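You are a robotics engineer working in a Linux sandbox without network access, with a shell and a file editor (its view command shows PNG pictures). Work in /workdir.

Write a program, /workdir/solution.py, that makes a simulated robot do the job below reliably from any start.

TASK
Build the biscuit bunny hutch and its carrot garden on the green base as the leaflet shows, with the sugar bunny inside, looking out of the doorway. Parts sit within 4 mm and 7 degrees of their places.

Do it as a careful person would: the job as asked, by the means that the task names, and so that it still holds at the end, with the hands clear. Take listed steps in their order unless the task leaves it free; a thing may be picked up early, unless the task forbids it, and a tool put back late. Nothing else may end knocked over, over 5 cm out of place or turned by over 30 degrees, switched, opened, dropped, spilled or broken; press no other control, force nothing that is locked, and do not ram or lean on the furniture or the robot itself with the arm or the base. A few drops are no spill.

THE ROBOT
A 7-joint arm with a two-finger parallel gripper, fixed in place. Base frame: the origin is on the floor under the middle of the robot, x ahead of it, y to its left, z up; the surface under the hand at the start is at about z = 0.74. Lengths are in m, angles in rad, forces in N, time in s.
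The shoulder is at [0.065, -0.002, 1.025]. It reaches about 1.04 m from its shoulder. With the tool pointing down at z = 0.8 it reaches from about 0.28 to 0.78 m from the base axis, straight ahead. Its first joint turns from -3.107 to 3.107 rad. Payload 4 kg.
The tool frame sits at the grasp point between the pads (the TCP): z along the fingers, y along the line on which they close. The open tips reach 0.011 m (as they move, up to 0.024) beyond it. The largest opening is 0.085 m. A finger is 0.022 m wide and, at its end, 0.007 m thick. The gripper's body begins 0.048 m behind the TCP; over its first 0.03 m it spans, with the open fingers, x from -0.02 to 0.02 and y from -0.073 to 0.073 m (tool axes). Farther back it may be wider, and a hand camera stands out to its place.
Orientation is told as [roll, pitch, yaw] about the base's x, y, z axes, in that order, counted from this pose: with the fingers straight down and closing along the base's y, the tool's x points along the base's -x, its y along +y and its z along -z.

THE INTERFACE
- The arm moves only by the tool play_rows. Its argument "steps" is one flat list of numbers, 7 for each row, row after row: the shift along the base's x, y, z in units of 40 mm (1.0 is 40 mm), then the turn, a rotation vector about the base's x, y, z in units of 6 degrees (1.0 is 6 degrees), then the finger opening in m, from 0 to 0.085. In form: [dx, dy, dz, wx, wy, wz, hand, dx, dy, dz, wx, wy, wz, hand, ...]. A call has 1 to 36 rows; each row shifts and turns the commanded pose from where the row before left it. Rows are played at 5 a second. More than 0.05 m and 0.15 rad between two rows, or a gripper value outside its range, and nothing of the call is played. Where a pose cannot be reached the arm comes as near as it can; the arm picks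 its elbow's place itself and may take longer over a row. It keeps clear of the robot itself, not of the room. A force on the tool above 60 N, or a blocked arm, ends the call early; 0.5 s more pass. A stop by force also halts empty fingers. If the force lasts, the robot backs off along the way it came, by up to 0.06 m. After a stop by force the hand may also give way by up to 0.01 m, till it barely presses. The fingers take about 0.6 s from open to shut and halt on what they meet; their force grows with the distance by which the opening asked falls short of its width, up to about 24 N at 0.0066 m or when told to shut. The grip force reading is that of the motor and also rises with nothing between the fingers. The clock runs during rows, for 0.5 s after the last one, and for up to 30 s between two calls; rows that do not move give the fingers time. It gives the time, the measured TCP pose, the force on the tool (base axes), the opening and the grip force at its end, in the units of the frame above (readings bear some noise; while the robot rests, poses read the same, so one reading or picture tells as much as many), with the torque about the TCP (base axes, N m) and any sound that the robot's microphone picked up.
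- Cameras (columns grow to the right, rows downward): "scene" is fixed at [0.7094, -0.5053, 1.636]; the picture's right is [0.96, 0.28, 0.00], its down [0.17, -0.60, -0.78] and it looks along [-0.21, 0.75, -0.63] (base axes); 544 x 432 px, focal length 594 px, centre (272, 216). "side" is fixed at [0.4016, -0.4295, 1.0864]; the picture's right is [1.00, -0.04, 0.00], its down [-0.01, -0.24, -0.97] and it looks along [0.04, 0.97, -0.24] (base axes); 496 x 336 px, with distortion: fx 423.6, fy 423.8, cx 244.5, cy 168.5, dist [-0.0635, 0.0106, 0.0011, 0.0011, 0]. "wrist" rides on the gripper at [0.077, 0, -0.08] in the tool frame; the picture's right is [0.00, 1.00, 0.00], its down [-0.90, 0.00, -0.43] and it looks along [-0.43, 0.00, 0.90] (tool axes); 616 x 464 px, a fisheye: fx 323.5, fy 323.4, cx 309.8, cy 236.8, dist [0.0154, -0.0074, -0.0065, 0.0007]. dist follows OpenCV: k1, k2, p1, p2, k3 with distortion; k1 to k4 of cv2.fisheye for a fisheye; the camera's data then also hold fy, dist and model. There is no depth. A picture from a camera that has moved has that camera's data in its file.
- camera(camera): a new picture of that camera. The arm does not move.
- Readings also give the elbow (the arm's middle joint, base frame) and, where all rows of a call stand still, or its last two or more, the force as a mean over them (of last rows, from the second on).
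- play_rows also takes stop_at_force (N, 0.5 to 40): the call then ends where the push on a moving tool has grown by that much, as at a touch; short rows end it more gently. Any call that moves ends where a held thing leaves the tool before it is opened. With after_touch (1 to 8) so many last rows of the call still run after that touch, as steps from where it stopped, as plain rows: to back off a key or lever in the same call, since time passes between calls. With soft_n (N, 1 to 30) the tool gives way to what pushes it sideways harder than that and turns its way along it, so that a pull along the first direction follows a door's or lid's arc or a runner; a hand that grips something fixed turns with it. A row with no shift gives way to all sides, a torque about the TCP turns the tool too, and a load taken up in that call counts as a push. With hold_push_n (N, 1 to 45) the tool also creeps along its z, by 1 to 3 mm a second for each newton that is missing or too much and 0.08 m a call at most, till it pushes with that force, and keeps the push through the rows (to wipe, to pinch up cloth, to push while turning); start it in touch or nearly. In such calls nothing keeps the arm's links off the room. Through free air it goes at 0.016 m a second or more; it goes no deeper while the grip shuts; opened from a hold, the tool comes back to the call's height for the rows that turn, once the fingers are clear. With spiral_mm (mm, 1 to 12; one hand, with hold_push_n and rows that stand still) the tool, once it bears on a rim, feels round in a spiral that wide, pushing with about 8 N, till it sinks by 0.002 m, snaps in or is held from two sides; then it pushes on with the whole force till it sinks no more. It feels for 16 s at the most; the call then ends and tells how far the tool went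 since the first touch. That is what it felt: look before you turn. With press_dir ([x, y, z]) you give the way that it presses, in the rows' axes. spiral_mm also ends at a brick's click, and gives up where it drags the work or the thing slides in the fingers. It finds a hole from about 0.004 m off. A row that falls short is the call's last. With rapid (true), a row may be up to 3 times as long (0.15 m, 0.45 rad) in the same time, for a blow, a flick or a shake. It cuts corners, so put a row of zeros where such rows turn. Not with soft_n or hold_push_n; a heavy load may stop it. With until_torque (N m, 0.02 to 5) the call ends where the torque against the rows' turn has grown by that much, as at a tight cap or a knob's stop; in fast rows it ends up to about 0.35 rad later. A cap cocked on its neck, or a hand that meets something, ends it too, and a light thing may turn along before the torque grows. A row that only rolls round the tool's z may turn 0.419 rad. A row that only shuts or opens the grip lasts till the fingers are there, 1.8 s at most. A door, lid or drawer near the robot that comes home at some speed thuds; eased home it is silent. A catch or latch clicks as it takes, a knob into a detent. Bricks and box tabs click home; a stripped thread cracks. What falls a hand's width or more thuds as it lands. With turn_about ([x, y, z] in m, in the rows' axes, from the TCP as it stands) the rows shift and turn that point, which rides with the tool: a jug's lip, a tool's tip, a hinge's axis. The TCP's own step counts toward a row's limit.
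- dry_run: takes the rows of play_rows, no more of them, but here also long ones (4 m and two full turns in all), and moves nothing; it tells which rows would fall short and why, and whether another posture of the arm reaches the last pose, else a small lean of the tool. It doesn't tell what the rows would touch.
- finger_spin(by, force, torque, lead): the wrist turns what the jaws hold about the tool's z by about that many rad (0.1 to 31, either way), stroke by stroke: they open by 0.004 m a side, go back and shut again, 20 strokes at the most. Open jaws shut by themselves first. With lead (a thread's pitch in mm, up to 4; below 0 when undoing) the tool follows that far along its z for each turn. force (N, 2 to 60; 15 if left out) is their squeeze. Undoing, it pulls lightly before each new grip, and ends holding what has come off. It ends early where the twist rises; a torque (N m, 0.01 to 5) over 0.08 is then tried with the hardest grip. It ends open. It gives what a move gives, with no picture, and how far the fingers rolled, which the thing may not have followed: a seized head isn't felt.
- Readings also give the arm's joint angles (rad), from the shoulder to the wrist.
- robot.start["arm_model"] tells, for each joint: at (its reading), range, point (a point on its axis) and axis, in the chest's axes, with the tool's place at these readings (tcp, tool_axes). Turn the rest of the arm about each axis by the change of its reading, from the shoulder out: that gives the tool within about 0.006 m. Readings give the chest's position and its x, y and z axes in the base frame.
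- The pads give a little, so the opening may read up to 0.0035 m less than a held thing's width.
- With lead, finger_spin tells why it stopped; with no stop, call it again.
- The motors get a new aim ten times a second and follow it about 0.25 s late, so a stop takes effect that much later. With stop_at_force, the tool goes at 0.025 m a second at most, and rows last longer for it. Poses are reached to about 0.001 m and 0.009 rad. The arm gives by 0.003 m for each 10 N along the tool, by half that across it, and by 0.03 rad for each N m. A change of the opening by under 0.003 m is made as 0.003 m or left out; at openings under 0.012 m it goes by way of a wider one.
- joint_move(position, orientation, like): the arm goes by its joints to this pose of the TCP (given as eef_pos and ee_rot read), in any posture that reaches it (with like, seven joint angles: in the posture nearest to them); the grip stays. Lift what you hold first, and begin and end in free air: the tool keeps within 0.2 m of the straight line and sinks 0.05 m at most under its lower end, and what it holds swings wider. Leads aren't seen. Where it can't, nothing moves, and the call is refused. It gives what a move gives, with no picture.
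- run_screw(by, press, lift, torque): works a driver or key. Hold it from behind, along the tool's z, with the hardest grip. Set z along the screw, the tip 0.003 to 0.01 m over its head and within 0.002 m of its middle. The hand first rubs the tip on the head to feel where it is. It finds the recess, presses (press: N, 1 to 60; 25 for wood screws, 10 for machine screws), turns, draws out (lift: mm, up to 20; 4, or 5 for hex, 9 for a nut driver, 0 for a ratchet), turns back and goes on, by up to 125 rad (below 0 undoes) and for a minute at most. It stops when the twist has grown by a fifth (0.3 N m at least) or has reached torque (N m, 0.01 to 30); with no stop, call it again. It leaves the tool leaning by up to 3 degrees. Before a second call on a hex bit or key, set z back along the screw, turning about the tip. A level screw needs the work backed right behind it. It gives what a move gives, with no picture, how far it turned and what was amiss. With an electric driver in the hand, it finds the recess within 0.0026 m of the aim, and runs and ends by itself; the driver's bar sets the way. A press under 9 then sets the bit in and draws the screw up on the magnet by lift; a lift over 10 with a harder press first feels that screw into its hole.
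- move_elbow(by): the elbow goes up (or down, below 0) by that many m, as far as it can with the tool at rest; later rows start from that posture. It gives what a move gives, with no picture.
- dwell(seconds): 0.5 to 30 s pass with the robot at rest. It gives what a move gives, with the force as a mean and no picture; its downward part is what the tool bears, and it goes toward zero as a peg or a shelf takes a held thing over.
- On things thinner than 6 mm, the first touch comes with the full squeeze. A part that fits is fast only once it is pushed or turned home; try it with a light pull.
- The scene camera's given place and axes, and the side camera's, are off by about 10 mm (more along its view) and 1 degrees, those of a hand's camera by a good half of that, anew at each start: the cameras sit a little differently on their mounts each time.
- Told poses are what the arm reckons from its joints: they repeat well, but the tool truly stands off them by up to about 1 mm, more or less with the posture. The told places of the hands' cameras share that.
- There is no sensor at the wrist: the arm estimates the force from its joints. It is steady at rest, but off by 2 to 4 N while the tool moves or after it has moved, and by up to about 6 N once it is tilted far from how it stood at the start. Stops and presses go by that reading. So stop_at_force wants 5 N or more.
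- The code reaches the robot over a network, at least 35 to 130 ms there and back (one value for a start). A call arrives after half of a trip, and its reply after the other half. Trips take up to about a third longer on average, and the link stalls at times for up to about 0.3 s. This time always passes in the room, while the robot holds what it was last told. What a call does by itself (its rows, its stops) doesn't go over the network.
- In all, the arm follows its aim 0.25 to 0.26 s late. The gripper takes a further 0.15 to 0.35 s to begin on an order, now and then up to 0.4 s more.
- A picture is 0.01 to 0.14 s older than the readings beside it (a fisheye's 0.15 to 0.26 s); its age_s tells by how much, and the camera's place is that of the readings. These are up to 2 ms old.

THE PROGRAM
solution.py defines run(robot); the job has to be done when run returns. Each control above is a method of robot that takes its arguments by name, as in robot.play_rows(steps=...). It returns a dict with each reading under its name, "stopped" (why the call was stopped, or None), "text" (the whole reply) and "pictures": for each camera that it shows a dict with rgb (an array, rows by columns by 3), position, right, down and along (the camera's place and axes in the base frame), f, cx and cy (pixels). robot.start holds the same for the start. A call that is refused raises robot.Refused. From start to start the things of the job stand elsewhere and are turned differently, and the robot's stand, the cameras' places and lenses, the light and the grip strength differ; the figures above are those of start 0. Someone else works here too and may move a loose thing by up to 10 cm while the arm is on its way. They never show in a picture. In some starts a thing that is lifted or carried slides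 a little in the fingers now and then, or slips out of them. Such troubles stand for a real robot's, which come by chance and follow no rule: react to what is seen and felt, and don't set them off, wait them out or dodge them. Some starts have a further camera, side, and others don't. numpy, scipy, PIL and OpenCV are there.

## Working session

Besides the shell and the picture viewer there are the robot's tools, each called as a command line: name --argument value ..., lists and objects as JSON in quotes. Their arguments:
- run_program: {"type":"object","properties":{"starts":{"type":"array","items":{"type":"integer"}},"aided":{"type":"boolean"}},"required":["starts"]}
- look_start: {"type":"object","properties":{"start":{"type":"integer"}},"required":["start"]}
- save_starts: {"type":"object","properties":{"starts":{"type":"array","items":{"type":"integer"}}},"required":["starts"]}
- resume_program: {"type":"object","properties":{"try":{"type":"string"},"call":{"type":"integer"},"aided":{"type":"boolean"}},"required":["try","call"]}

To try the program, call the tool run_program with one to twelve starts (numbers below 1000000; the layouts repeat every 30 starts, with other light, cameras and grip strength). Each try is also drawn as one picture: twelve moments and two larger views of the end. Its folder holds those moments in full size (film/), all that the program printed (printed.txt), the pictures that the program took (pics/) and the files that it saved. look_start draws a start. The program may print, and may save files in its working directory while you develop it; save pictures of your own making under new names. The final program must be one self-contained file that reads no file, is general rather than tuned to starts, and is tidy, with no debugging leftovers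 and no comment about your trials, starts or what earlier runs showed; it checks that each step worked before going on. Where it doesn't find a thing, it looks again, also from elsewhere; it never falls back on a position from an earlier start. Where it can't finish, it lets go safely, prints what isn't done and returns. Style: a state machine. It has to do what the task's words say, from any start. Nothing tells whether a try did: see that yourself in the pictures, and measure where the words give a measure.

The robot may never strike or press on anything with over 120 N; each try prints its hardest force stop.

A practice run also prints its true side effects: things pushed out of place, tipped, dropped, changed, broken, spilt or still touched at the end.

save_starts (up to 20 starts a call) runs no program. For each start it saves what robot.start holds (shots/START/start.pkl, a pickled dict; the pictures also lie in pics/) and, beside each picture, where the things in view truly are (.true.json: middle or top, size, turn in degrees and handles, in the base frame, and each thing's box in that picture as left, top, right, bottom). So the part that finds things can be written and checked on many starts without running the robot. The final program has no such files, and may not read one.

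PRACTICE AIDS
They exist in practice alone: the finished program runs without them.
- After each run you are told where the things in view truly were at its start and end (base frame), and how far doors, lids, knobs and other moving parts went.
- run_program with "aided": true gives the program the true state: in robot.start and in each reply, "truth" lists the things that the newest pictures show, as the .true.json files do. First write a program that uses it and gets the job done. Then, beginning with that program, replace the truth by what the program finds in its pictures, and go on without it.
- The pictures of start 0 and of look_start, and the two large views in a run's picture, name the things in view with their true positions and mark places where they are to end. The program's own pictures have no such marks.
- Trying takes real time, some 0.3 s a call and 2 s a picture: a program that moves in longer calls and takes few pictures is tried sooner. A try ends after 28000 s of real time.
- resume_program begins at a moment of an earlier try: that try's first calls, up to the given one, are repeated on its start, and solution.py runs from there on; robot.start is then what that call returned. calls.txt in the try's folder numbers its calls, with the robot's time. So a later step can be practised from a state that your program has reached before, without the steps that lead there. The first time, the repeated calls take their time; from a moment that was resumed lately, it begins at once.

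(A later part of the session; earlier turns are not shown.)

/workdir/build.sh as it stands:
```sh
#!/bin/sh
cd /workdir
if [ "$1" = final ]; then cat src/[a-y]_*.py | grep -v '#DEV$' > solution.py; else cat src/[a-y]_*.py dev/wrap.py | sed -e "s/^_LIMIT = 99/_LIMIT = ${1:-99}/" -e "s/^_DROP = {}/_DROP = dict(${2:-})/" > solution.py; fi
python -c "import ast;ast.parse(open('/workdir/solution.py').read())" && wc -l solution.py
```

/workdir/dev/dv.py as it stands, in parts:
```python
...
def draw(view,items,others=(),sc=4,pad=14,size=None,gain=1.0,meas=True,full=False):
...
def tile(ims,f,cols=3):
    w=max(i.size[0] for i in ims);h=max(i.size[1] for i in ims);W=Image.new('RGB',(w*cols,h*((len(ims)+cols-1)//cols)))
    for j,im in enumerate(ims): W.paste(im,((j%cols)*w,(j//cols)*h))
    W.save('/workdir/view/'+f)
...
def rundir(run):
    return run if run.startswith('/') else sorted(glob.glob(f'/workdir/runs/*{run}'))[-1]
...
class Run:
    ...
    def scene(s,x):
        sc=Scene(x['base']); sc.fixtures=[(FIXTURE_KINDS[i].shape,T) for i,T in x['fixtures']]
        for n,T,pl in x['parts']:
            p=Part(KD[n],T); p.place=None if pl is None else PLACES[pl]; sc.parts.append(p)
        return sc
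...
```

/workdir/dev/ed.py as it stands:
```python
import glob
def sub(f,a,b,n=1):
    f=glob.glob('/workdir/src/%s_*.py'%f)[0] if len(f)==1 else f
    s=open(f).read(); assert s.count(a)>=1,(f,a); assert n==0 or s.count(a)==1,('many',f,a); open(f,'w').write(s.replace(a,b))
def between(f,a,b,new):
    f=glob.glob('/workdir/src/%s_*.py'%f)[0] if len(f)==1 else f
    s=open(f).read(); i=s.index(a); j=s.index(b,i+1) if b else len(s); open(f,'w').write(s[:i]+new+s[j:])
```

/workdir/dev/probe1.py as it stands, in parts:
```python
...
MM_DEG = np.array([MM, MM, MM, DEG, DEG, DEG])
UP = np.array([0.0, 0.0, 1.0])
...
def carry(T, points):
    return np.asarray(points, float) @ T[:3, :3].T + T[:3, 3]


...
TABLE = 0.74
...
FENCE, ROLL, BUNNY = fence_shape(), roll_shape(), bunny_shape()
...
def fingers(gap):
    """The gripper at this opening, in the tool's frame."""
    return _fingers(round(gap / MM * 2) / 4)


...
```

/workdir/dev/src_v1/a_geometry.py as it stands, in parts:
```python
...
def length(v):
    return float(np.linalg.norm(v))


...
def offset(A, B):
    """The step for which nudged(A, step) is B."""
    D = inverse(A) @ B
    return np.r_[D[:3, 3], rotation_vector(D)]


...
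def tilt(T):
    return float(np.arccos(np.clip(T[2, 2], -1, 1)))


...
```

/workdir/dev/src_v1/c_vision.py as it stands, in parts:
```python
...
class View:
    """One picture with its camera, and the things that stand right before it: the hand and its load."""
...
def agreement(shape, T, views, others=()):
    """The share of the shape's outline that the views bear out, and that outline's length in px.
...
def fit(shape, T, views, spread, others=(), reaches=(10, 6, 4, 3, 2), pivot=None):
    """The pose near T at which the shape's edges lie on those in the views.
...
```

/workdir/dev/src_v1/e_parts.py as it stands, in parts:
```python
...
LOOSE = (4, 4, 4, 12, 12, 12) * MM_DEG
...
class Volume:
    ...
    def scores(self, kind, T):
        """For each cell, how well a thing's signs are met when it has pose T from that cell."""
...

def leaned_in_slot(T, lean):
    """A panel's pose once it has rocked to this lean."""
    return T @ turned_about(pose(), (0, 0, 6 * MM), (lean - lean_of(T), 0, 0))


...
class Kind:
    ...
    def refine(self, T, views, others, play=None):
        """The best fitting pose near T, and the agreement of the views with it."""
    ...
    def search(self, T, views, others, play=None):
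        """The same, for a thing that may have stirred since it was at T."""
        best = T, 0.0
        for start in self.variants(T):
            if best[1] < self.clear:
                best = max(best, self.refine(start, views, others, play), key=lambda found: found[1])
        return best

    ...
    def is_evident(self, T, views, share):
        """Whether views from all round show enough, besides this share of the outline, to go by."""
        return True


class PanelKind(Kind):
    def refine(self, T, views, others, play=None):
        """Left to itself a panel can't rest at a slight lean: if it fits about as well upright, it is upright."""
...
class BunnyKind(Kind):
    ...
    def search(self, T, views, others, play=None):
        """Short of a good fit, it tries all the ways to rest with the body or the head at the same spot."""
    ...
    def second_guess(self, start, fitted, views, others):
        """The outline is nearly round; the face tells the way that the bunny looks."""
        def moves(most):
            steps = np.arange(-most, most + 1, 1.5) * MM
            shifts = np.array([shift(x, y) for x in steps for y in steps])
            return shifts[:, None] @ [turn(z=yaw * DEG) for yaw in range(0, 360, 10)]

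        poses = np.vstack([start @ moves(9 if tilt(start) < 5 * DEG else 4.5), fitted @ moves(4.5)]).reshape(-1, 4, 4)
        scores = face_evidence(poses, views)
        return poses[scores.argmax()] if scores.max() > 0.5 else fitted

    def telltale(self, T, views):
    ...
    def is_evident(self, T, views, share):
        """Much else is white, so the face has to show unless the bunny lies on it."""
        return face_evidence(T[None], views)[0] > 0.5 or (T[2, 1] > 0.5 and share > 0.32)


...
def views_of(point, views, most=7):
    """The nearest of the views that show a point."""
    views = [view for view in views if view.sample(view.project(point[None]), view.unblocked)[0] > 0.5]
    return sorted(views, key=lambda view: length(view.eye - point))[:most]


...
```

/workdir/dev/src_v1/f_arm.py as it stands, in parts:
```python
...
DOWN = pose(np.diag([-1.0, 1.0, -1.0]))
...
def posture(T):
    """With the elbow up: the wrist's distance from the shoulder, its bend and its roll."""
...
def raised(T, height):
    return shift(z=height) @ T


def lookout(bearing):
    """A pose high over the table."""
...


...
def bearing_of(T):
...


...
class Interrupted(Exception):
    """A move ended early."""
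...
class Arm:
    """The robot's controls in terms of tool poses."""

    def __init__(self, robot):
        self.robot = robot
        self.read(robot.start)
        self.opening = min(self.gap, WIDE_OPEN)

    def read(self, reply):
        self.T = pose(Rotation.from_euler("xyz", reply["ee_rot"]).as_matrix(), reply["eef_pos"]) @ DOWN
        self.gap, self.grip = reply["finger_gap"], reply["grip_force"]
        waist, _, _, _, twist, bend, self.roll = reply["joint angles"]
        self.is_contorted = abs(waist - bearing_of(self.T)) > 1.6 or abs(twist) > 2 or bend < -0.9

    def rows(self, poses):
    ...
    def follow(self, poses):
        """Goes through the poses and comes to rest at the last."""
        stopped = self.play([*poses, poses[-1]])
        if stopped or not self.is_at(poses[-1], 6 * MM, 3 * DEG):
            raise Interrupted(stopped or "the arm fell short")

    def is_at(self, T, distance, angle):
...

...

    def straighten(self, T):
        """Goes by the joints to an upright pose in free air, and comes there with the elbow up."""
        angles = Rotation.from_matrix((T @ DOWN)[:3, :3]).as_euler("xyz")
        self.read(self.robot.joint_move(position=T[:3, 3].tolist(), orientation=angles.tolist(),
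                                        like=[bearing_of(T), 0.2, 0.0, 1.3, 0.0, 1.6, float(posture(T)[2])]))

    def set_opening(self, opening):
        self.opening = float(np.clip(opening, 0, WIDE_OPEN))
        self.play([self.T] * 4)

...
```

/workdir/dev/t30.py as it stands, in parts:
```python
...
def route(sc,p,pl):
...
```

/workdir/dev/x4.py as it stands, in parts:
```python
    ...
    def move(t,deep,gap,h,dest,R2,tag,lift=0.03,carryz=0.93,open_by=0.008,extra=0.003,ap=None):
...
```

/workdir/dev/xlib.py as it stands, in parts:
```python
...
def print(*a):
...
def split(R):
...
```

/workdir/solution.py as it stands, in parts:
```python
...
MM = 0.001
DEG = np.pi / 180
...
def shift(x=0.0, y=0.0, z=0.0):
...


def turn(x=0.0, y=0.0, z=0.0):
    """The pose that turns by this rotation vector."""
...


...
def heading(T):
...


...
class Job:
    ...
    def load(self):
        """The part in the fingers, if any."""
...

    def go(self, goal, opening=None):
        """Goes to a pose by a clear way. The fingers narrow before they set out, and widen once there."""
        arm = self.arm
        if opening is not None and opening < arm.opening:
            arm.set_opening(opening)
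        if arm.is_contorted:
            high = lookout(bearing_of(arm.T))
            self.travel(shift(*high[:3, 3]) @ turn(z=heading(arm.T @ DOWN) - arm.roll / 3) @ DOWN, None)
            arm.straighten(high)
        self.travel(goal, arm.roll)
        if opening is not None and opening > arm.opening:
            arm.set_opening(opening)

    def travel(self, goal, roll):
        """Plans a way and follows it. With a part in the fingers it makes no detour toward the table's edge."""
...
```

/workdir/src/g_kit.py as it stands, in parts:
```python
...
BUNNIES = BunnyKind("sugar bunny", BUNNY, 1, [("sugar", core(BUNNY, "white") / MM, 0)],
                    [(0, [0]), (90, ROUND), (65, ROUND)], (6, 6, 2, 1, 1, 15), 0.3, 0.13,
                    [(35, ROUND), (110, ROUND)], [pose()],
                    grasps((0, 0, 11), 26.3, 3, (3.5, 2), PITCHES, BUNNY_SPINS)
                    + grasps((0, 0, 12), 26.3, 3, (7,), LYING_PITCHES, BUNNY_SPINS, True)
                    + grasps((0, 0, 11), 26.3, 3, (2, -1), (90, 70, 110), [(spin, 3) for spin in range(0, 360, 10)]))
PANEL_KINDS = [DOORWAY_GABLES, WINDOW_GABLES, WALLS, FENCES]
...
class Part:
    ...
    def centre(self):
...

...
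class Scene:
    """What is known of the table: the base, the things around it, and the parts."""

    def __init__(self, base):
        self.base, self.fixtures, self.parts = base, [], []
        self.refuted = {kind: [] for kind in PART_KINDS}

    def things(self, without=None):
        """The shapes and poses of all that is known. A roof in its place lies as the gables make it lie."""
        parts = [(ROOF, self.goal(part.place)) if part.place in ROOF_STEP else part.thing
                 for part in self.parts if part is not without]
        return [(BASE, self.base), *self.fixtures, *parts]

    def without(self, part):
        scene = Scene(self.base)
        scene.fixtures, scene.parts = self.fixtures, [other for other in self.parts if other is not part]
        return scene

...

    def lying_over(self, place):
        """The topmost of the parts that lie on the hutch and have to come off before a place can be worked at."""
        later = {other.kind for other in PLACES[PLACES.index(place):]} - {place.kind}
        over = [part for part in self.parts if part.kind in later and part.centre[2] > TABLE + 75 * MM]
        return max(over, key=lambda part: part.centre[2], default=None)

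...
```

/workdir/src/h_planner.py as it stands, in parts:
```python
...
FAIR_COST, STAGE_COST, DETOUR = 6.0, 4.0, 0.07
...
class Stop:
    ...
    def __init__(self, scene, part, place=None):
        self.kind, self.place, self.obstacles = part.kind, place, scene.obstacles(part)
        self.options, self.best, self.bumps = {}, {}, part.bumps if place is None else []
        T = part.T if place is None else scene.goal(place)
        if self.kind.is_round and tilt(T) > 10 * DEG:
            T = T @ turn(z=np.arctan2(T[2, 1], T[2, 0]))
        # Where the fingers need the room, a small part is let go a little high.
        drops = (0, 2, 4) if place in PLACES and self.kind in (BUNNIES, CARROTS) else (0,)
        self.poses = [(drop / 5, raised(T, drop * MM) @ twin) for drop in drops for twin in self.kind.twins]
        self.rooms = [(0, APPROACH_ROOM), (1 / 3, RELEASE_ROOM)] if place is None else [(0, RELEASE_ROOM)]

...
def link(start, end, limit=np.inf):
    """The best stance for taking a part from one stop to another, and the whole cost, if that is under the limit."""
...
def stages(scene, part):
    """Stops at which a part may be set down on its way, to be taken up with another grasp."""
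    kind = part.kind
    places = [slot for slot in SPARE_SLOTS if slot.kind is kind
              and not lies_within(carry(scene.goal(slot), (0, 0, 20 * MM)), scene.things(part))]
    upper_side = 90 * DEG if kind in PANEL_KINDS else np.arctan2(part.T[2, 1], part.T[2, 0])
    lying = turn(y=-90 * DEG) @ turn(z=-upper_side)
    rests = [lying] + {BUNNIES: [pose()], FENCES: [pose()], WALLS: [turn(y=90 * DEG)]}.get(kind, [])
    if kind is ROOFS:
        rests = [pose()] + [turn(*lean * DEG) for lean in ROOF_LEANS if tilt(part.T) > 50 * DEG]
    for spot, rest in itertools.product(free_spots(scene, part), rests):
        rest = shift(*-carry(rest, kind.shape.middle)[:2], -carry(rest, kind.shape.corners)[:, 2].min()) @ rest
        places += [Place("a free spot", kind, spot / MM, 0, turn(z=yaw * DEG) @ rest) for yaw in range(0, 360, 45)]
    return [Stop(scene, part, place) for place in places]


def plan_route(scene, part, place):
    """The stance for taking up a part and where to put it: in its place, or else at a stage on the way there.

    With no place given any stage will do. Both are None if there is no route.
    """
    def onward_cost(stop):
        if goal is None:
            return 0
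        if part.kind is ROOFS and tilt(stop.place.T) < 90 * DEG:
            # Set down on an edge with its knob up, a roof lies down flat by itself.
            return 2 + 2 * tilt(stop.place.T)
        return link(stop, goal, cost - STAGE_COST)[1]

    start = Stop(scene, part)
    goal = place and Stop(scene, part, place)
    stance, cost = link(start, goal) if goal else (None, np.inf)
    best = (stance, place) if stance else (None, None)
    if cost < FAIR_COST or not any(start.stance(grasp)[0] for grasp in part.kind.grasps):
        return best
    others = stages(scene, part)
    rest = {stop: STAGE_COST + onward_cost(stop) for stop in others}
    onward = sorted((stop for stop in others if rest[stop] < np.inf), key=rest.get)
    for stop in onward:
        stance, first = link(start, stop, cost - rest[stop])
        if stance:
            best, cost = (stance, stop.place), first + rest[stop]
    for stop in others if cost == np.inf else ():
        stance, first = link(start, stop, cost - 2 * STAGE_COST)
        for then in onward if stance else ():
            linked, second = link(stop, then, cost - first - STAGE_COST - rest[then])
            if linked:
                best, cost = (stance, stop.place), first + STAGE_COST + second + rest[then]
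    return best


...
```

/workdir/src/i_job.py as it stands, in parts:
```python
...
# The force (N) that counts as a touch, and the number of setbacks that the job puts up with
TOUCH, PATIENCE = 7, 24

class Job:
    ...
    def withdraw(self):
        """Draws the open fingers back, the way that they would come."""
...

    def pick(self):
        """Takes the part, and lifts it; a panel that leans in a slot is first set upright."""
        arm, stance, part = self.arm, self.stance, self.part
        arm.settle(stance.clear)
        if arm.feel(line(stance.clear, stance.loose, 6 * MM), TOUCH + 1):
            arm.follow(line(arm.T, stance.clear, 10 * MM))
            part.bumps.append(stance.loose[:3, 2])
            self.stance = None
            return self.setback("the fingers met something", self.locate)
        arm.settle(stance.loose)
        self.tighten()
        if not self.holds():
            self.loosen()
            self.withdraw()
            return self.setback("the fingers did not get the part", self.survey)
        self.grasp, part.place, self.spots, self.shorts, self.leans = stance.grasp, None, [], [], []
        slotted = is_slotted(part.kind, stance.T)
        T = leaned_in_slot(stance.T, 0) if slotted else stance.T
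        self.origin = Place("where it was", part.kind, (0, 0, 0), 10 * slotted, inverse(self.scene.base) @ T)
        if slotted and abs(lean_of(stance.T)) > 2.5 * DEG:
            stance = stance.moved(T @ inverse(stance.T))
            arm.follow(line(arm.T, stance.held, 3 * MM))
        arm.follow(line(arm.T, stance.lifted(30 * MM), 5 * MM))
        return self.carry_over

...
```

resume_program --try "031_start328" --call 122

```text
start 328: the program ran to its end; ended at 329 s after 2 calls; force stops 0; side effects: none; picture: runs/035_start328/film.png
truly, at the start (base frame, m): garden base middle [0.307, 0.589, 0.748], turned -43.0 degrees; window gable middle [0.137, 0.788, 0.792], turned -36.0 degrees; doorway gable middle [0.108, 0.748, 0.792], turned -36.0 degrees; biscuit wall middle [0.079, 0.707, 0.774], turned -36.0 degrees; biscuit wall middle [0.049, 0.667, 0.774], turned -36.0 degrees; sugar fence middle [0.483, 0.426, 0.763], turned -48.0 degrees; sugar fence middle [0.455, 0.401, 0.763], turned -48.0 degrees; sugar fence middle [0.426, 0.376, 0.763], turned -48.0 degrees; marzipan carrot middle [0.308, 0.422, 0.768], turned 126.0 degrees; marzipan carrot middle [0.21, 0.381, 0.763], turned 148.0 degrees; marzipan carrot middle [0.461, 0.289, 0.763], turned -32.0 degrees; marzipan carrot middle [0.586, 0.339, 0.763], turned -179.0 degrees; biscuit roof middle [0.152, 0.548, 0.757], turned -45.0 degrees; biscuit roof middle [0.212, 0.488, 0.757], turned -45.0 degrees; wafer roll middle [0.26, 0.441, 0.751], turned -45.0 degrees; sugar bunny middle [0.523, 0.235, 0.765], turned -90.0 degrees
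truly, at the end (base frame, m): garden base middle [0.307, 0.589, 0.748], turned -43.0 degrees; window gable middle [0.137, 0.788, 0.792], turned -36.0 degrees; doorway gable middle [0.108, 0.748, 0.792], turned -36.0 degrees; biscuit wall middle [0.079, 0.707, 0.774], turned -36.0 degrees; biscuit wall middle [0.049, 0.667, 0.774], turned -36.0 degrees; sugar fence middle [0.483, 0.426, 0.763], turned -48.0 degrees; sugar fence middle [0.455, 0.401, 0.763], turned -48.0 degrees; sugar fence middle [0.426, 0.376, 0.763], turned -48.0 degrees; marzipan carrot middle [0.308, 0.422, 0.768], turned 126.0 degrees; marzipan carrot middle [0.21, 0.381, 0.763], turned 148.0 degrees; marzipan carrot middle [0.427, 0.283, 0.747], turned -20.0 degrees; marzipan carrot middle [0.586, 0.339, 0.763], turned -179.0 degrees; biscuit roof middle [0.152, 0.548, 0.757], turned -45.0 degrees; biscuit roof middle [0.212, 0.488, 0.757], turned -45.0 degrees; wafer roll middle [0.26, 0.441, 0.751], turned -45.0 degrees; sugar bunny middle [0.079, 0.567, 0.75], turned -45.0 degrees
same refused: it found no way there; nothing moved
b1.5 OK [1.583, 0.311, -0.073, 1.185, 0.021, 1.651, 1.937] 328.6
```

```bash
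cd /workdir; cp solution.py dev/probe1.py; ./build.sh final; md5sum solution.py
```

```text
2405 solution.py
1771783bb251e73ab9addb940d8abf9a  solution.py
```

```bash
cd /workdir; python3 - <<'E'
exec(open('dev/ed.py').read())
sub('f','''    """The robot's controls in terms of tool poses."""

    def __init__(self, robot):
        self.robot = robot
''','''    """The robot's controls in terms of tool poses. misses: how many moves in a row have fallen short."""

    def __init__(self, robot):
        self.robot, self.misses = robot, 0
''')
sub('f','''        waist, _, _, _, twist, bend, self.roll = reply["joint angles"]
        self.is_contorted = abs(waist - bearing_of(self.T)) > 1.6 or abs(twist) > 2 or bend < -0.9
''','''        self.waist, _, _, _, self.twist, self.bend, self.roll = reply["joint angles"]

    @property
    def is_contorted(self):
        """Whether the joints stand far from the posture that the plans reckon with."""
        flipped = abs(self.twist) > 2 or (self.bend < -0.9 and posture(self.T)[1] > 0)
        return flipped or abs(self.waist - bearing_of(self.T)) > 1.6 or self.misses > 1
''')
sub('f','''        if stopped or not self.is_at(poses[-1], 6 * MM, 3 * DEG):
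            raise Interrupted(stopped or "the arm fell short")
''','''        self.misses = 0 if stopped or self.is_at(poses[-1], 6 * MM, 3 * DEG) else self.misses + 1
        if stopped or self.misses:
            raise Interrupted(stopped or "the arm fell short")
''')
between('f','    def straighten(self, T):','    def set_opening','''    def straighten(self, goals):
        """Goes by the joints, in free air, to the first of these upright poses that it can take with the elbow up."""
        for T in goals:
            angles = Rotation.from_matrix((T @ DOWN)[:3, :3]).as_euler("xyz")
            like = [bearing_of(T), 0.2, 0.0, 1.3, 0.0, 1.6, float(posture(T)[2])]
            try:
                self.read(self.robot.joint_move(position=T[:3, 3].tolist(), orientation=angles.tolist(), like=like))
            except self.robot.Refused:
                continue
            self.misses = 0
            return
        raise Interrupted("the arm finds no way to its usual posture")

''')
sub('i','''            high = lookout(bearing_of(arm.T))
            self.travel(shift(*high[:3, 3]) @ turn(z=heading(arm.T @ DOWN) - arm.roll / 3) @ DOWN, None)
            arm.straighten(high)
        self.travel(goal, arm.roll)
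        if opening is not None and opening > arm.opening:
            arm.set_opening(opening)
''','''            self.untwist()
        self.travel(goal, arm.roll)
        if opening is not None and opening > arm.opening:
            arm.set_opening(opening)

    def untwist(self):
        """Takes the hand high over the table, and there brings the arm back to its usual posture."""
        arm = self.arm
        bearing = np.clip(bearing_of(arm.T), 0.2, 1.2)
        high = lookout(bearing)
        if arm.T[2, 3] < high[2, 3] - 0.05:
            self.travel(shift(*high[:3, 3]) @ turn(z=heading(arm.T @ DOWN) - arm.roll / 3) @ DOWN, None)
        arm.straighten(raised(lookout(bearing + aside), rise) for rise in (0, 0.1) for aside in (0, -0.5, 0.4))
''')
E
grep -n "stopped" src/f_arm.py; ./build.sh 1; awk 'length>120' src/*.py | grep -v DEV; grep -n "ee_rot\|eef_pos" solution.py | head -3; python3 - <<'E'
import pickle,glob,numpy as np
for f in sorted(glob.glob('/workdir/shots/*/start.pkl'))[:40]:
    s=pickle.load(open(f,'rb')); q=s['joint angles']
    if abs(q[4])>1 or q[5]<0.5 or abs(q[2])>1: print(f.split('/')[-2],s['eef_pos'],q)
E
```

```text
145:        """Goes through the poses; tells why it stopped early, if it did."""
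150:            if reply["stopped"] and "left the tool" in reply["stopped"]:
151:                raise Dropped(reply["stopped"])
152:            if reply["stopped"]:
153:                return reply["stopped"]
158:        stopped = self.play([*poses, poses[-1]])
159:        self.misses = 0 if stopped or self.is_at(poses[-1], 6 * MM, 3 * DEG) else self.misses + 1
160:        if stopped or self.misses:
161:            raise Interrupted(stopped or "the arm fell short")
2536 solution.py
1263:        self.T = pose(Rotation.from_euler("xyz", reply["ee_rot"]).as_matrix(), reply["eef_pos"]) @ DOWN
```

resume_program --try "031_start328" --call 129 --aided true

```text
start 328: the program ran to its end; ended at 1929 s after 641 calls; force stops 0; side effects: none; picture: runs/036_start328/film.png
truly, at the start (base frame, m): garden base middle [0.307, 0.589, 0.748], turned -43.0 degrees; window gable middle [0.137, 0.788, 0.792], turned -36.0 degrees; doorway gable middle [0.108, 0.748, 0.792], turned -36.0 degrees; biscuit wall middle [0.079, 0.707, 0.774], turned -36.0 degrees; biscuit wall middle [0.049, 0.667, 0.774], turned -36.0 degrees; sugar fence middle [0.483, 0.426, 0.763], turned -48.0 degrees; sugar fence middle [0.455, 0.401, 0.763], turned -48.0 degrees; sugar fence middle [0.426, 0.376, 0.763], turned -48.0 degrees; marzipan carrot middle [0.308, 0.422, 0.768], turned 126.0 degrees; marzipan carrot middle [0.21, 0.381, 0.763], turned 148.0 degrees; marzipan carrot middle [0.461, 0.289, 0.763], turned -32.0 degrees; marzipan carrot middle [0.586, 0.339, 0.763], turned -179.0 degrees; biscuit roof middle [0.152, 0.548, 0.757], turned -45.0 degrees; biscuit roof middle [0.212, 0.488, 0.757], turned -45.0 degrees; wafer roll middle [0.26, 0.441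, 0.751], turned -45.0 degrees; sugar bunny middle [0.523, 0.235, 0.765], turned -90.0 degrees
truly, at the end (base frame, m): garden base middle [0.307, 0.589, 0.748], turned -43.0 degrees; window gable middle [0.137, 0.788, 0.792], turned -36.0 degrees; doorway gable middle [0.108, 0.748, 0.792], turned -36.0 degrees; biscuit wall middle [0.079, 0.707, 0.774], turned -36.0 degrees; biscuit wall middle [0.049, 0.667, 0.774], turned -36.0 degrees; sugar fence middle [0.483, 0.426, 0.763], turned -48.0 degrees; sugar fence middle [0.455, 0.401, 0.763], turned -48.0 degrees; sugar fence middle [0.426, 0.376, 0.763], turned -48.0 degrees; marzipan carrot middle [0.308, 0.422, 0.768], turned 126.0 degrees; marzipan carrot middle [0.21, 0.381, 0.763], turned 148.0 degrees; marzipan carrot middle [0.427, 0.283, 0.747], turned -20.0 degrees; marzipan carrot middle [0.586, 0.339, 0.763], turned -179.0 degrees; biscuit roof middle [0.152, 0.548, 0.757], turned -45.0 degrees; biscuit roof middle [0.212, 0.488, 0.757], turned -45.0 degrees; wafer roll middle [0.26, 0.441, 0.751], turned -45.0 degrees; sugar bunny middle [0.26, 0.627, 0.775], turned -45.0 degrees
```

```bash
cd /workdir; ./build.sh final; cut -c1-150 runs/$(ls runs | tail -1)/dev.txt | head -70; grep -c joint_move runs/$(ls runs | tail -1)/calls.txt
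```

```text
2425 solution.py
find_base  [0] t0 cpu1
REFUSED joint_move it found no way there; nothing moved
REFUSED joint_move it found no way there; nothing moved
REFUSED joint_move it found no way there; nothing moved
REFUSED joint_move it found no way there; nothing moved
REFUSED joint_move it found no way there; nothing moved
REFUSED joint_move it found no way there; nothing moved
   SETBACK the arm finds no way to its usual posture
recover  [7] t0 cpu1
find_base  [8] t326 cpu1
survey  [15] t348 cpu2
   stock fix 11112 able:1 able:1 wall:1,1 ence:2,2,2 roof:1,1 roll:1 rrot:1,1,2,1 unny:1 door [1.0, 0.0]
choose  [42] t396 cpu13
locate sugar bunny [42] t396 cpu13
   fit  bunny 0.54 0.50 [ -1.3   0.6  -0.1  -1.5   6.4 -57.9] err [ 1. -1.  1.] y19 t100/100 face -0.0
approach  [48] t420 cpu17
   plan 7.0+0.9 to a free spot slant 60/40 lean 0.0/0.0 open 39 roll -0.1/0.8
   fit  bunny 0.50 0.38 [ 0.3  0.2  0.2  0.8  0.2 -7.2] err [ 1. -1.  0.] y23 t101/100 face -0.0
   SETBACK the fingers have no room
approach  [51] t438 cpu21
   plan 7.0+1.1 to a free spot slant 61/40 lean 0.0/0.0 open 39 roll 0.2/0.6
   fit  bunny 0.51 0.52 [ -0.6   0.2   0.1  -0.4   3.4 -12. ] err [ 2. -2.  0.] y39 t103/100 face 0.1
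locate sugar bunny [56] t468 cpu24
   fit  bunny 0.51 0.46 [-0.5 -0.3 -0.2 -0.5  0.4 -5. ] err [ 1. -1.  1.] y27 t101/100 face -0.1
   SETBACK the sugar bunny is not where it was
survey  [65] t500 cpu25
   base 0.83 24297 [ 0.2 -0.1 -0.1  0.   0.  -0.1]
   stock fix 11112 able:1 able:2 wall:1,1 ence:1,1,2 roof:1,1 roll:1 rrot:1,1,1,2 unny:2 door [1.0, 0.0]
choose  [98] t567 cpu40
locate sugar bunny [98] t567 cpu40
   fit  bunny 0.40 0.39 [  -0.1   -0.1   -0.2   -2.4   -2.4 -126. ] err [0. 0. 1.] y171 t96/100 face 0.4
   SETBACK the sugar bunny is not where it was
survey  [105] t602 cpu44
   base 0.82 27205 [0.  0.  0.1 0.  0.  0. ]
   stock fix 11112 able:1 able:1 wall:1,109 ence:1,1,2 roof:1,1 roll:1 rrot:1,1,1,2 unny:4 door [1.0, 0.0]
choose  [145] t693 cpu60
locate sugar bunny [145] t693 cpu61
   fit  bunny 0.40 0.44 [  3.1   0.6   0.1   6.1 -15.5 -23.6] err [-3.  3.  0.] y-18 t105/100 face 0.0
approach  [152] t728 cpu64
   plan 0.2+0.0 to a free spot slant 15/2 lean 0.0/0.0 open 39 roll 1.8/-1.5
   fit  bunny 0.53 0.53 [-1.   0.   0.   2.4  5.2 36. ] err [-2.  2.  0.] y-30 t103/100 face -0.1
locate sugar bunny [155] t746 cpu69
   fit  bunny 0.39 0.42 [-0.1  0.1  0.2  0.1  0.   3. ] err [-3.  3.  0.] y-19 t105/100 face 0.0
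approach  [162] t761 cpu73
   plan 0.2+0.0 to a free spot slant 15/1 lean 0.0/0.0 open 39 roll 1.8/-1.5
   fit  bunny 0.53 0.53 [-0.8 -0.1 -0.1  1.8  5.6 30.7] err [-2.  2.  0.] y-27 t102/100 face -0.1
pick  [165] t780 cpu79
   gap 26.8 grip 6.5
carry_over  [174] t792 cpu79
put  [175] t800 cpu79
   put False [0.  0.6 0. ]
release  [179] t805 cpu79
   SETBACK the sugar bunny is not yet in its place
choose  [182] t810 cpu79
locate sugar bunny [182] t810 cpu79
   fit  bunny 0.64 0.72 [-0.2  2.4  5.6 10.1  3.6 -1.5] err [0. 0. 1.] y-4 t97/100 face -0.0
approach  [189] t831 cpu80
   plan 1.5+0.9 to a free spot slant 57/40 lean 0.0/0.0 open 39 roll 2.4/0.8
   fit  bunny 0.76 0.77 [  0.    0.6   0.4   2.8   0.4 -20. ] err [1. 1. 1.] y-0 t99/100 face 0.0
   SETBACK the fingers have no room
approach  [192] t845 cpu84
   plan 0.1+0.0 to a free spot slant 10/5 lean 0.0/0.0 open 39 roll -1.2/-1.5
   fit  bunny 0.77 0.77 [-0.1  0.1  0.   0.   0.  -0.8] err [1. 1. 1.] y-0 t99/100 face 0.0
pick  [194] t860 cpu91
   gap 25.2 grip 4.3
carry_over  [203] t872 cpu91
put  [204] t874 cpu91
   put False [0.9 0.6 0.2]
release  [206] t877 cpu91
   SETBACK the sugar bunny is not yet in its place
3
```

```bash
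cd /workdir; grep -c SETBACK runs/036_start328/dev.txt; cut -c1-130 runs/036_start328/dev.txt | sed -n '71,400p' | grep -v "^put\|^release\|^choose\|^carry\|   put\|   base\|gap \|^pick\|^approach" | sed 's/sugar bunny/B/; s/fit  bunny/fit/; s/  */ /g' | head -130
```

```text
22
locate B [209] t882 cpu91
 fit 0.73 0.81 [ 1.1 2. 2.9 8.9 -1.5 0.9] err [1. 1. 1.] y0 t99/100 face 0.0
 plan 0.1+0.0 to a free spot slant 10/4 lean 0.0/0.0 open 39 roll -1.3/-1.5
 fit 0.75 0.75 [ 0. 0. 0. 0. -0.1 0.5] err [1. 1. 1.] y-0 t99/100 face 0.0
 SETBACK the B is not yet in its place
locate B [234] t936 cpu98
 fit 0.71 0.80 [ 0.2 2.3 4.1 8.6 -2. 0.1] err [1. 1. 1.] y-0 t99/100 face 0.0
 plan 0.1+0.0 to a free spot slant 9/3 lean 0.0/0.0 open 39 roll -1.3/-1.5
 fit 0.74 0.77 [ 0. 0. -0.1 0. 0. 1. ] err [1. 1. 1.] y-1 t99/100 face 0.0
 stop stopped in row 6: the force on the tool changed by as much a
 SETBACK the B is not yet in its place
locate B [261] t991 cpu105
 fit 0.73 0.78 [ 1.7 2.1 1.8 9. -2.6 -10.8] err [1. 1. 1.] y-0 t99/100 face 0.0
 plan 0.1+0.0 to a free spot slant 9/1 lean 0.0/0.0 open 39 roll -1.3/-1.5
 fit 0.76 0.78 [0. 0. 0. 0. 0. 0.5] err [1. 1. 1.] y-0 t99/100 face 0.0
 stop stopped in row 6: the force on the tool changed by as much a
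 SETBACK the B is not yet in its place
locate B [286] t1045 cpu111
 fit 0.72 0.73 [ 3.8 2.2 3.7 9.5 -2.6 -11.8] err [0. 1. 1.] y-0 t99/100 face 0.0
 plan 0.1+0.1 to a free spot slant 10/4 lean 0.0/0.0 open 39 roll -1.3/2.4
 fit 0.75 0.78 [0. 0. 0.1 0. 0.1 0.3] err [1. 1. 1.] y0 t99/100 face 0.0
 SETBACK the B is not yet in its place
locate B [313] t1107 cpu119
 fit 0.42 0.49 [ -0.2 2.9 3.3 8.2 -11.4 119. ] err [-2. 2. -1.] y-151 t102/100 face -0.5
 SETBACK the B is not where it was
survey [320] t1122 cpu119
 stock fix 11112 able:1 able:1 wall:0,1 ence:1,1,2 roof:1,1 roll:1 rrot:1,1,1,2 unny:1 door [1.0, 0.0]
locate B [353] t1189 cpu135
 fit 0.42 0.46 [ -0.1 0.2 0.1 -0.1 -0.5 125.7] err [-1. 1. -1.] y-162 t100/100 face -0.0
 SETBACK the B is not where it was
survey [360] t1225 cpu136
 stock fix 11112 able:1 able:2 wall:1,1 ence:1,2,1 roof:1,1 roll:1 rrot:1,1,1,2 unny:389 door [1.0, 0.0]
locate B [400] t1312 cpu174
 fit 0.18 0.13 [ 12.7 6.4 30. -34.7 -130.3 42.5] err [ 359. -123. 13.] y-61 t114/100 face -0.0
 SETBACK the B is not where it was
survey [406] t1360 cpu178
 stock fix 11112 able:1 able:2 wall:1,1 ence:2,1,1 roof:1,1 roll:1 rrot:1,1,1,2 unny:1 door [1.0, 0.0]
locate B [445] t1450 cpu195
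 fit 0.42 0.48 [ 0.1 -0.2 0. 0. -1.8 116.7] err [-1. 1. -1.] y-152 t100/100 face -0.5
 SETBACK the B is not where it was
survey [452] t1485 cpu195
 stock fix 11112 able:1 able:2 wall:1,2 ence:1,1,2 roof:1,1 roll:1 rrot:1,1,2,2 unny:25 door [1.0, 0.0]
locate B [492] t1572 cpu232
 fit 0.72 0.68 [ -7.3 -11.9 10.4 -60.1 -124.4 -96.1] err [-1. 0. 1.] y-0 t99/100 face 0.0
 plan 0.2+0.1 to a free spot slant 13/9 lean 0.0/0.0 open 39 roll 2.1/-1.5
 fit 0.75 0.78 [-0.1 0.1 -0.1 0.1 0.1 -3.7] err [-1. 0. 1.] y1 t99/100 face 0.0
 SETBACK the B is not yet in its place
locate B [520] t1673 cpu242
 fit 0.73 0.77 [ 1.9 2.1 4.5 9.1 0.6 -5.1] err [0. 1. 1.] y-0 t99/100 face 0.0
 plan 0.1+0.1 to a free spot slant 10/4 lean 0.0/0.0 open 39 roll -1.3/2.4
 fit 0.77 0.79 [0. 0.1 0. 0.1 0. 0.6] err [0. 1. 1.] y-0 t99/100 face 0.0
 SETBACK the B is not yet in its place
locate B [548] t1735 cpu248
 fit 0.52 0.52 [-1.3 2.2 2.7 8.3 -7.6 57. ] err [-2. 2. 0.] y-17 t100/100 face -0.0
 plan 0.8+1.0 to a free spot slant 40/30 lean 0.0/0.0 open 39 roll 0.7/1.0
 fit 0.53 0.47 [ 0.1 0.1 0. 0.1 -0.7 5.5] err [-2. 2. 0.] y-20 t100/100 face -0.0
 SETBACK the B is not yet in its place
locate B [576] t1795 cpu257
 fit 0.52 0.57 [-1.1 2.4 4. 4.7 0.9 -6.7] err [-1. 2. 2.] y-7 t93/100 face -0.0
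 plan 2.3+1.8 to the bunny slant 63/30 lean 0.0/0.0 open 39 roll -2.6/-1.0
 fit 0.52 0.44 [ 0. 0.2 0.1 1.7 0.5 -8.9] err [-1. 2. 2.] y-6 t94/100 face 0.0
 SETBACK the fingers have no room
 plan 1.5+0.9 to a free spot slant 54/40 lean 0.0/0.0 open 39 roll -2.4/0.8
 fit 0.68 0.76 [ 0.5 0.9 -0.1 4.7 0.7 -33.6] err [-1. 1. 1.] y-1 t98/100 face 0.0
 SETBACK the fingers have no room
 plan 1.9+0.9 to a free spot slant 59/40 lean 0.0/0.0 open 39 roll -2.6/0.8
 fit 0.71 0.79 [ 0.2 0.2 0. 0.4 0. -7.2] err [-1. 0. 1.] y0 t99/100 face 0.0
 SETBACK the fingers have no room
 plan 1.6+0.9 to a free spot slant 59/40 lean 0.0/0.0 open 39 roll -2.4/0.8
 fit 0.73 0.77 [ 0.1 0. 0. -0.1 -0.1 -0.9] err [-1. 0. 1.] y0 t99/100 face 0.0
 SETBACK the B is not yet in its place
locate B [609] t1872 cpu273
 fit 0.58 0.60 [ 1.3 -1.2 1.3 -0.4 0. 1.9] err [-1. 0. 1.] y2 t1/0 face 2.0
 plan 0.0+0.1 to the bunny slant 1/0 lean 0.0/0.0 open 39 roll -1.7/2.4
 fit 0.59 0.57 [ 0. -0.1 -0.1 -0.1 0. -0.7] err [-1. 0. 1.] y1 t1/0 face 3.6
 held err [-1. 1. 1.] y0 t0/1
check [637] t1924 cpu275
 fit 0.61 0.64 [ 0.2 1.9 0.4 -0.8 -0.1 -1.5] err [1. 2. 1.] y0 t1/0 face 3.2
 off the bunny [0.2 2.3 0.3 1.7]
```

```bash
cd /workdir; export OMP_NUM_THREADS=1; ls runs/036_start328/pics | grep png | sort -n | head -4; cp -r src /tmp/src_before; python3 - <<'E'
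exec(open('dev/ed.py').read())
sub('e','''        """The outline is nearly round; the face tells the way that the bunny looks."""
''','''        """The outline is nearly round; the face tells the way that the bunny looks. If none shows, it may lie on it."""
''')
sub('e','''        return poses[scores.argmax()] if scores.max() > 0.5 else fitted
''','''        if scores.max() > 0.5 or tilt(fitted) < 70 * DEG:
            return poses[scores.argmax()] if scores.max() > 0.5 else fitted
        prone = fit(self.shape, fitted @ turn(z=upper_side(fitted) - 90 * DEG), views, LOOSE, others, (5, 3, 2))
        return max(fitted, prone, key=lambda T: agreement(self.shape, T, views, others))
''')
sub('e','''def leaned_in_slot(T, lean):''','''def upper_side(T):
    """The angle, about its own z, of the side that a lying thing turns upward."""
    return float(np.arctan2(T[2, 1], T[2, 0]))


def leaned_in_slot(T, lean):''')
sub('h','''            T = T @ turn(z=np.arctan2(T[2, 1], T[2, 0]))
''','''            T = T @ turn(z=upper_side(T))
''')
sub('h','''    upper_side = 90 * DEG if kind in PANEL_KINDS else np.arctan2(part.T[2, 1], part.T[2, 0])
    lying = turn(y=-90 * DEG) @ turn(z=-upper_side)
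''','''    side = 90 * DEG if kind in PANEL_KINDS else upper_side(part.T)
    slope = np.clip(tilt(part.T), 90 * DEG, 100 * DEG) if kind is BUNNIES else 90 * DEG
    lying = turn(y=-slope) @ turn(z=-side)
''')
sub('h','''    rest = {stop: STAGE_COST + onward_cost(stop) for stop in others}
''','''    rest = {stop: STAGE_COST * (1 + scene.visits(stop.place)) + onward_cost(stop) for stop in others}
''')
sub('h','''    With no place given any stage will do. Both are None if there is no route.
''','''    With no place given any stage will do. Both are None if there is no route.
    A stage costs more for each time that it has led nowhere.
''')
sub('h','''        stance, first = link(start, stop, cost - 2 * STAGE_COST)
        for then in onward if stance else ():
            linked, second = link(stop, then, cost - first - STAGE_COST - rest[then])
            if linked:
                best, cost = (stance, stop.place), first + STAGE_COST + second + rest[then]
''','''        stance, first = link(start, stop, cost - STAGE_COST - toll[stop])
        for then in onward if stance else ():
            linked, second = link(stop, then, cost - first - toll[stop] - rest[then])
            if linked:
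                best, cost = (stance, stop.place), first + toll[stop] + second + rest[then]
''')
sub('h','''    rest = {stop: STAGE_COST * (1 + scene.visits(stop.place)) + onward_cost(stop) for stop in others}
''','''    toll = {stop: STAGE_COST * (1 + scene.visits(stop.place)) for stop in others}
    rest = {stop: toll[stop] + onward_cost(stop) for stop in others}
''')
sub('g','''    """What is known of the table: the base, the things around it, and the parts."""

    def __init__(self, base):
        self.base, self.fixtures, self.parts = base, [], []
''','''    """What is known of the table: the base, the things around it, and the parts.

    stages: where parts have been set down on their way since one last got to its place
    refuted: for each kind, the points where a close look found none
    """

    def __init__(self, base):
        self.base, self.fixtures, self.parts, self.stages = base, [], [], []
''')
sub('g','''    def lying_over(self, place):''','''    def visits(self, stage):
        """How often a part has lately been set down much as this stage would have it."""
        moves = [offset(other.T, stage.T) for other in self.stages if other.kind is stage.kind]
        return sum(length(move[:3]) < 50 * MM and length(move[3:]) < 35 * DEG for move in moves)

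    def lying_over(self, place):''')
sub('i','''        self.withdraw()
        return self.check if part.place else''','''        self.withdraw()
        scene.stages = [] if part.place else scene.stages + [target]
        return self.check if part.place else''')
sub('i','TOUCH, PATIENCE = 7, 24','TOUCH, PATIENCE = 7, 32')
E
grep -n "def offset" -A5 src/a_geometry.py; awk 'length>120' src/*.py | grep -v DEV
cat > dev/t85.py <<'E'
# refit the lying bunny on logged views
exec(open('/workdir/dev/dv.py').read())
d=rundir(sys.argv[1]); L=pickle.load(open(d+'/calls.pkl','rb')); snaps=L['snaps']; last=snaps[-1]; R=Run.__new__(Run)
files=sorted(glob.glob(d+'/pics/*_wrist.png'),key=lambda f:int(f.split('/')[-1].split('_')[0]))
cams=[i+1 for i,c in enumerate(L['calls']) if c[0]=='camera' and 'wrist' in c[2]['pictures']]
files=dict(zip(cams,files[len(files)-len(cams):]))
def view(x):
    r=L['calls'][x['call']-1][2]; p=dict(r['pictures']['wrist']); p['rgb']=np.array(Image.open(files[x['call']]).convert('RGB'))
    v=View(p,last['white'],[(fingers(x['gap']),x['tool'])]); v.T=v.told@last['mount']; v.truth=r.get('truth'); return v
for i,a in enumerate(snaps):
    if a['what']=='state' and a['state']=='locate' and a['parts'][a['part']][0]=='sugar bunny':
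        vs=[]
        for x in snaps[i+1:]:
            if x['what']=='state': break
            vs.append(view(x))
        sc=R.scene(a); p=sc.parts[a['part']]; t0=time.process_time()
        T,share=BUNNIES.search(p.T,vs,sc.things(p))
        print(a['call'],'share %.2f tilt %.0f up %.0f evident %s %.0fs'%(share,tilt(T)/DEG,upper_side(T)/DEG,BUNNIES.is_evident(T,vs,share),time.process_time()-t0),flush=True)
E
python3 dev/t85.py 036_start328
```

```text
162_scene.png
170_scene.png
173_wrist.png
177_wrist.png
72:def offset(A, B):
73-    """The step for which nudged(A, step) is B."""
74-    D = inverse(A) @ B
75-    return np.r_[D[:3, 3], rotation_vector(D)]
76-
77-
42 share 0.73 tilt 99 up 80 evident True 3s
56 share 0.73 tilt 99 up 80 evident True 0s
98 share 0.40 tilt 96 up -153 evident False 3s
145 share 0.40 tilt 105 up 62 evident True 3s
155 share 0.39 tilt 105 up 59 evident True 4s
182 share 0.72 tilt 99 up 81 evident True 0s
209 share 0.73 tilt 99 up 79 evident True 0s
234 share 0.71 tilt 99 up 78 evident True 0s
261 share 0.73 tilt 99 up 90 evident True 0s
286 share 0.72 tilt 99 up 102 evident True 0s
313 share 0.42 tilt 102 up -18 evident False 0s
353 share 0.42 tilt 100 up -26 evident False 0s
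400 share 0.18 tilt 114 up 58 evident False 4s
445 share 0.42 tilt 100 up -17 evident False 0s
492 share 0.72 tilt 99 up 96 evident True 3s
520 share 0.74 tilt 99 up 102 evident True 0s
548 share 0.73 tilt 99 up 98 evident True 3s
576 share 0.71 tilt 99 up 100 evident True 0s
609 share 0.58 tilt 1 up -85 evident True 0s
```

```bash
cd /workdir; export OMP_NUM_THREADS=1; python3 - <<'E'
s=open('dev/t85.py').read(); head=s[:s.index('for i,a in enumerate(snaps):')]
open('dev/t86.py','w').write(head+'''
def case(call):
    i=[i for i,a in enumerate(snaps) if a['what']=='state' and a['state']=='locate' and a['call']==call][0]; vs=[]
    for x in snaps[i+1:]:
        if x['what']=='state': break
        vs.append(view(x))
    sc=R.scene(snaps[i]); p=sc.parts[snaps[i]['part']]; return p,vs,sc.things(p)
G={}
for c in (42,492):
    p,vs,o=case(c); G[c]=BUNNIES.search(p.T,vs,o)[0]
ims=[]
for c,g in ((98,42),(145,42),(313,492),(445,492)):
    p,views,others=case(c); g=G[g]; T=p.T; self=BUNNIES
    print(c,'true fit %.2f'%self.refine(g,views,others)[1],'start off',offset(g,T)/MM_DEG,'low',(carry(T,self.shape.corners)[:,2].min()-TABLE)/MM,(carry(g,self.shape.corners)[:,2].min()-TABLE)/MM)
    body, head, nearest = 17 * MM * UP, 31 * MM * UP, views_of(self.centre(T), views, 4)
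    spot = np.r_[carry(T, body)[:2], max(TABLE, carry(T, self.shape.corners)[:, 2].min())]
    starts = [shift(*spot) @ shift(*-carry(rest, point)[:2]) @ rest for way in self.rests + self.falls for point, first in ((body, 0), (head, 1)) for rest in way[first::2]]
    rough = [(s,fit(self.shape, s, nearest, 2 * LOOSE, others, (10, 6, 3))) for s in starts]
    for s,r in sorted(rough,key=lambda e:length(offset(g,e[0])/LOOSE))[:3]: print('   near',(offset(g,s)/MM_DEG).round(),'->',(offset(g,r)/MM_DEG).round(),'%.2f'%agreement(self.shape,r,nearest,others)[0])
    print('   top',[round(x,2) for x in sorted((agreement(self.shape,r,nearest,others)[0] for s,r in rough),reverse=True)[:5]])
    if c in (145,313): ims+=[draw(v,[(BUNNY,g)],others,size=330) for v in views]
tile(ims,'b.png',3)
''')
E
python3 dev/t86.py 036_start328
```

```text
98 true fit 0.39 start off [ 0.04 -0.08 -0.   -0.15  0.02 -1.15] low -1.9971975156014565 -1.95841266093999
   near [ -4.  -1.   0.  -8.  14. -11.] -> [ 0.  0. -0. -0.  0. -1.] 0.74
   near [  5.  -2.   1. -10. -16.  -9.] -> [ 0.  0. -0. -0.  0.  1.] 0.74
   near [ -2.   8.   0.  12.  12. -13.] -> [  0.   0.  -0.   1.   1. -11.] 0.69
   top [np.float64(0.74), np.float64(0.74), np.float64(0.69), np.float64(0.39), np.float64(0.31)]
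145 true fit 0.37 start off [ 0.33 -1.56  0.68 -9.59  1.18 43.19] low -0.18168727665301976 -1.95841266093999
   near [ -5.  -1.   1.  -8.  14. -11.] -> [ 0.  0.  0.  0. -0. -0.] 0.73
   near [  4.  -2.   1. -10. -16.  -9.] -> [ 0.  0. -0.  0. -0.  2.] 0.74
   near [  5.   7.   1.  10. -17.  -6.] -> [  2.   0.   0.   1. -13.   3.] 0.40
   top [np.float64(0.74), np.float64(0.74), np.float64(0.73), np.float64(0.4), np.float64(0.31)]
313 true fit 0.42 start off [-0.1  -2.82 -3.07 -9.13 -1.7  -5.11] low -0.5634961756681989 -1.9015142293818954
   near [ -4.  -3.  -3. -10.  13.   5.] -> [-0.  0. -0. -0. -0. -4.] 0.72
   near [  5.  -2.  -2.  -8. -17.   8.] -> [ 1. -0. -0. -2. -5. 35.] 0.53
   near [-5.  6. -3. 10. 13.  3.] -> [-2.  1.  0.  5. 10. -9.] 0.39
   top [np.float64(0.72), np.float64(0.53), np.float64(0.41), np.float64(0.39), np.float64(0.29)]
445 true fit 0.42 start off [-0.06  0.15 -0.28 -0.36  0.17 -3.1 ] low -1.4577409851681544 -1.9015142293818954
   near [ -4.  -2.   0. -10.  13.   5.] -> [-0. -0. -0. -0.  0. -2.] 0.74
   near [  5.  -1.   1.  -8. -17.   8.] -> [ 1. -0. -0. -1. -4. 27.] 0.56
   near [-4.  6. -0. 10. 13.  3.] -> [-0. -0. -0.  1.  1. -4.] 0.65
   top [np.float64(0.74), np.float64(0.65), np.float64(0.56), np.float64(0.49), np.float64(0.3)]
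```

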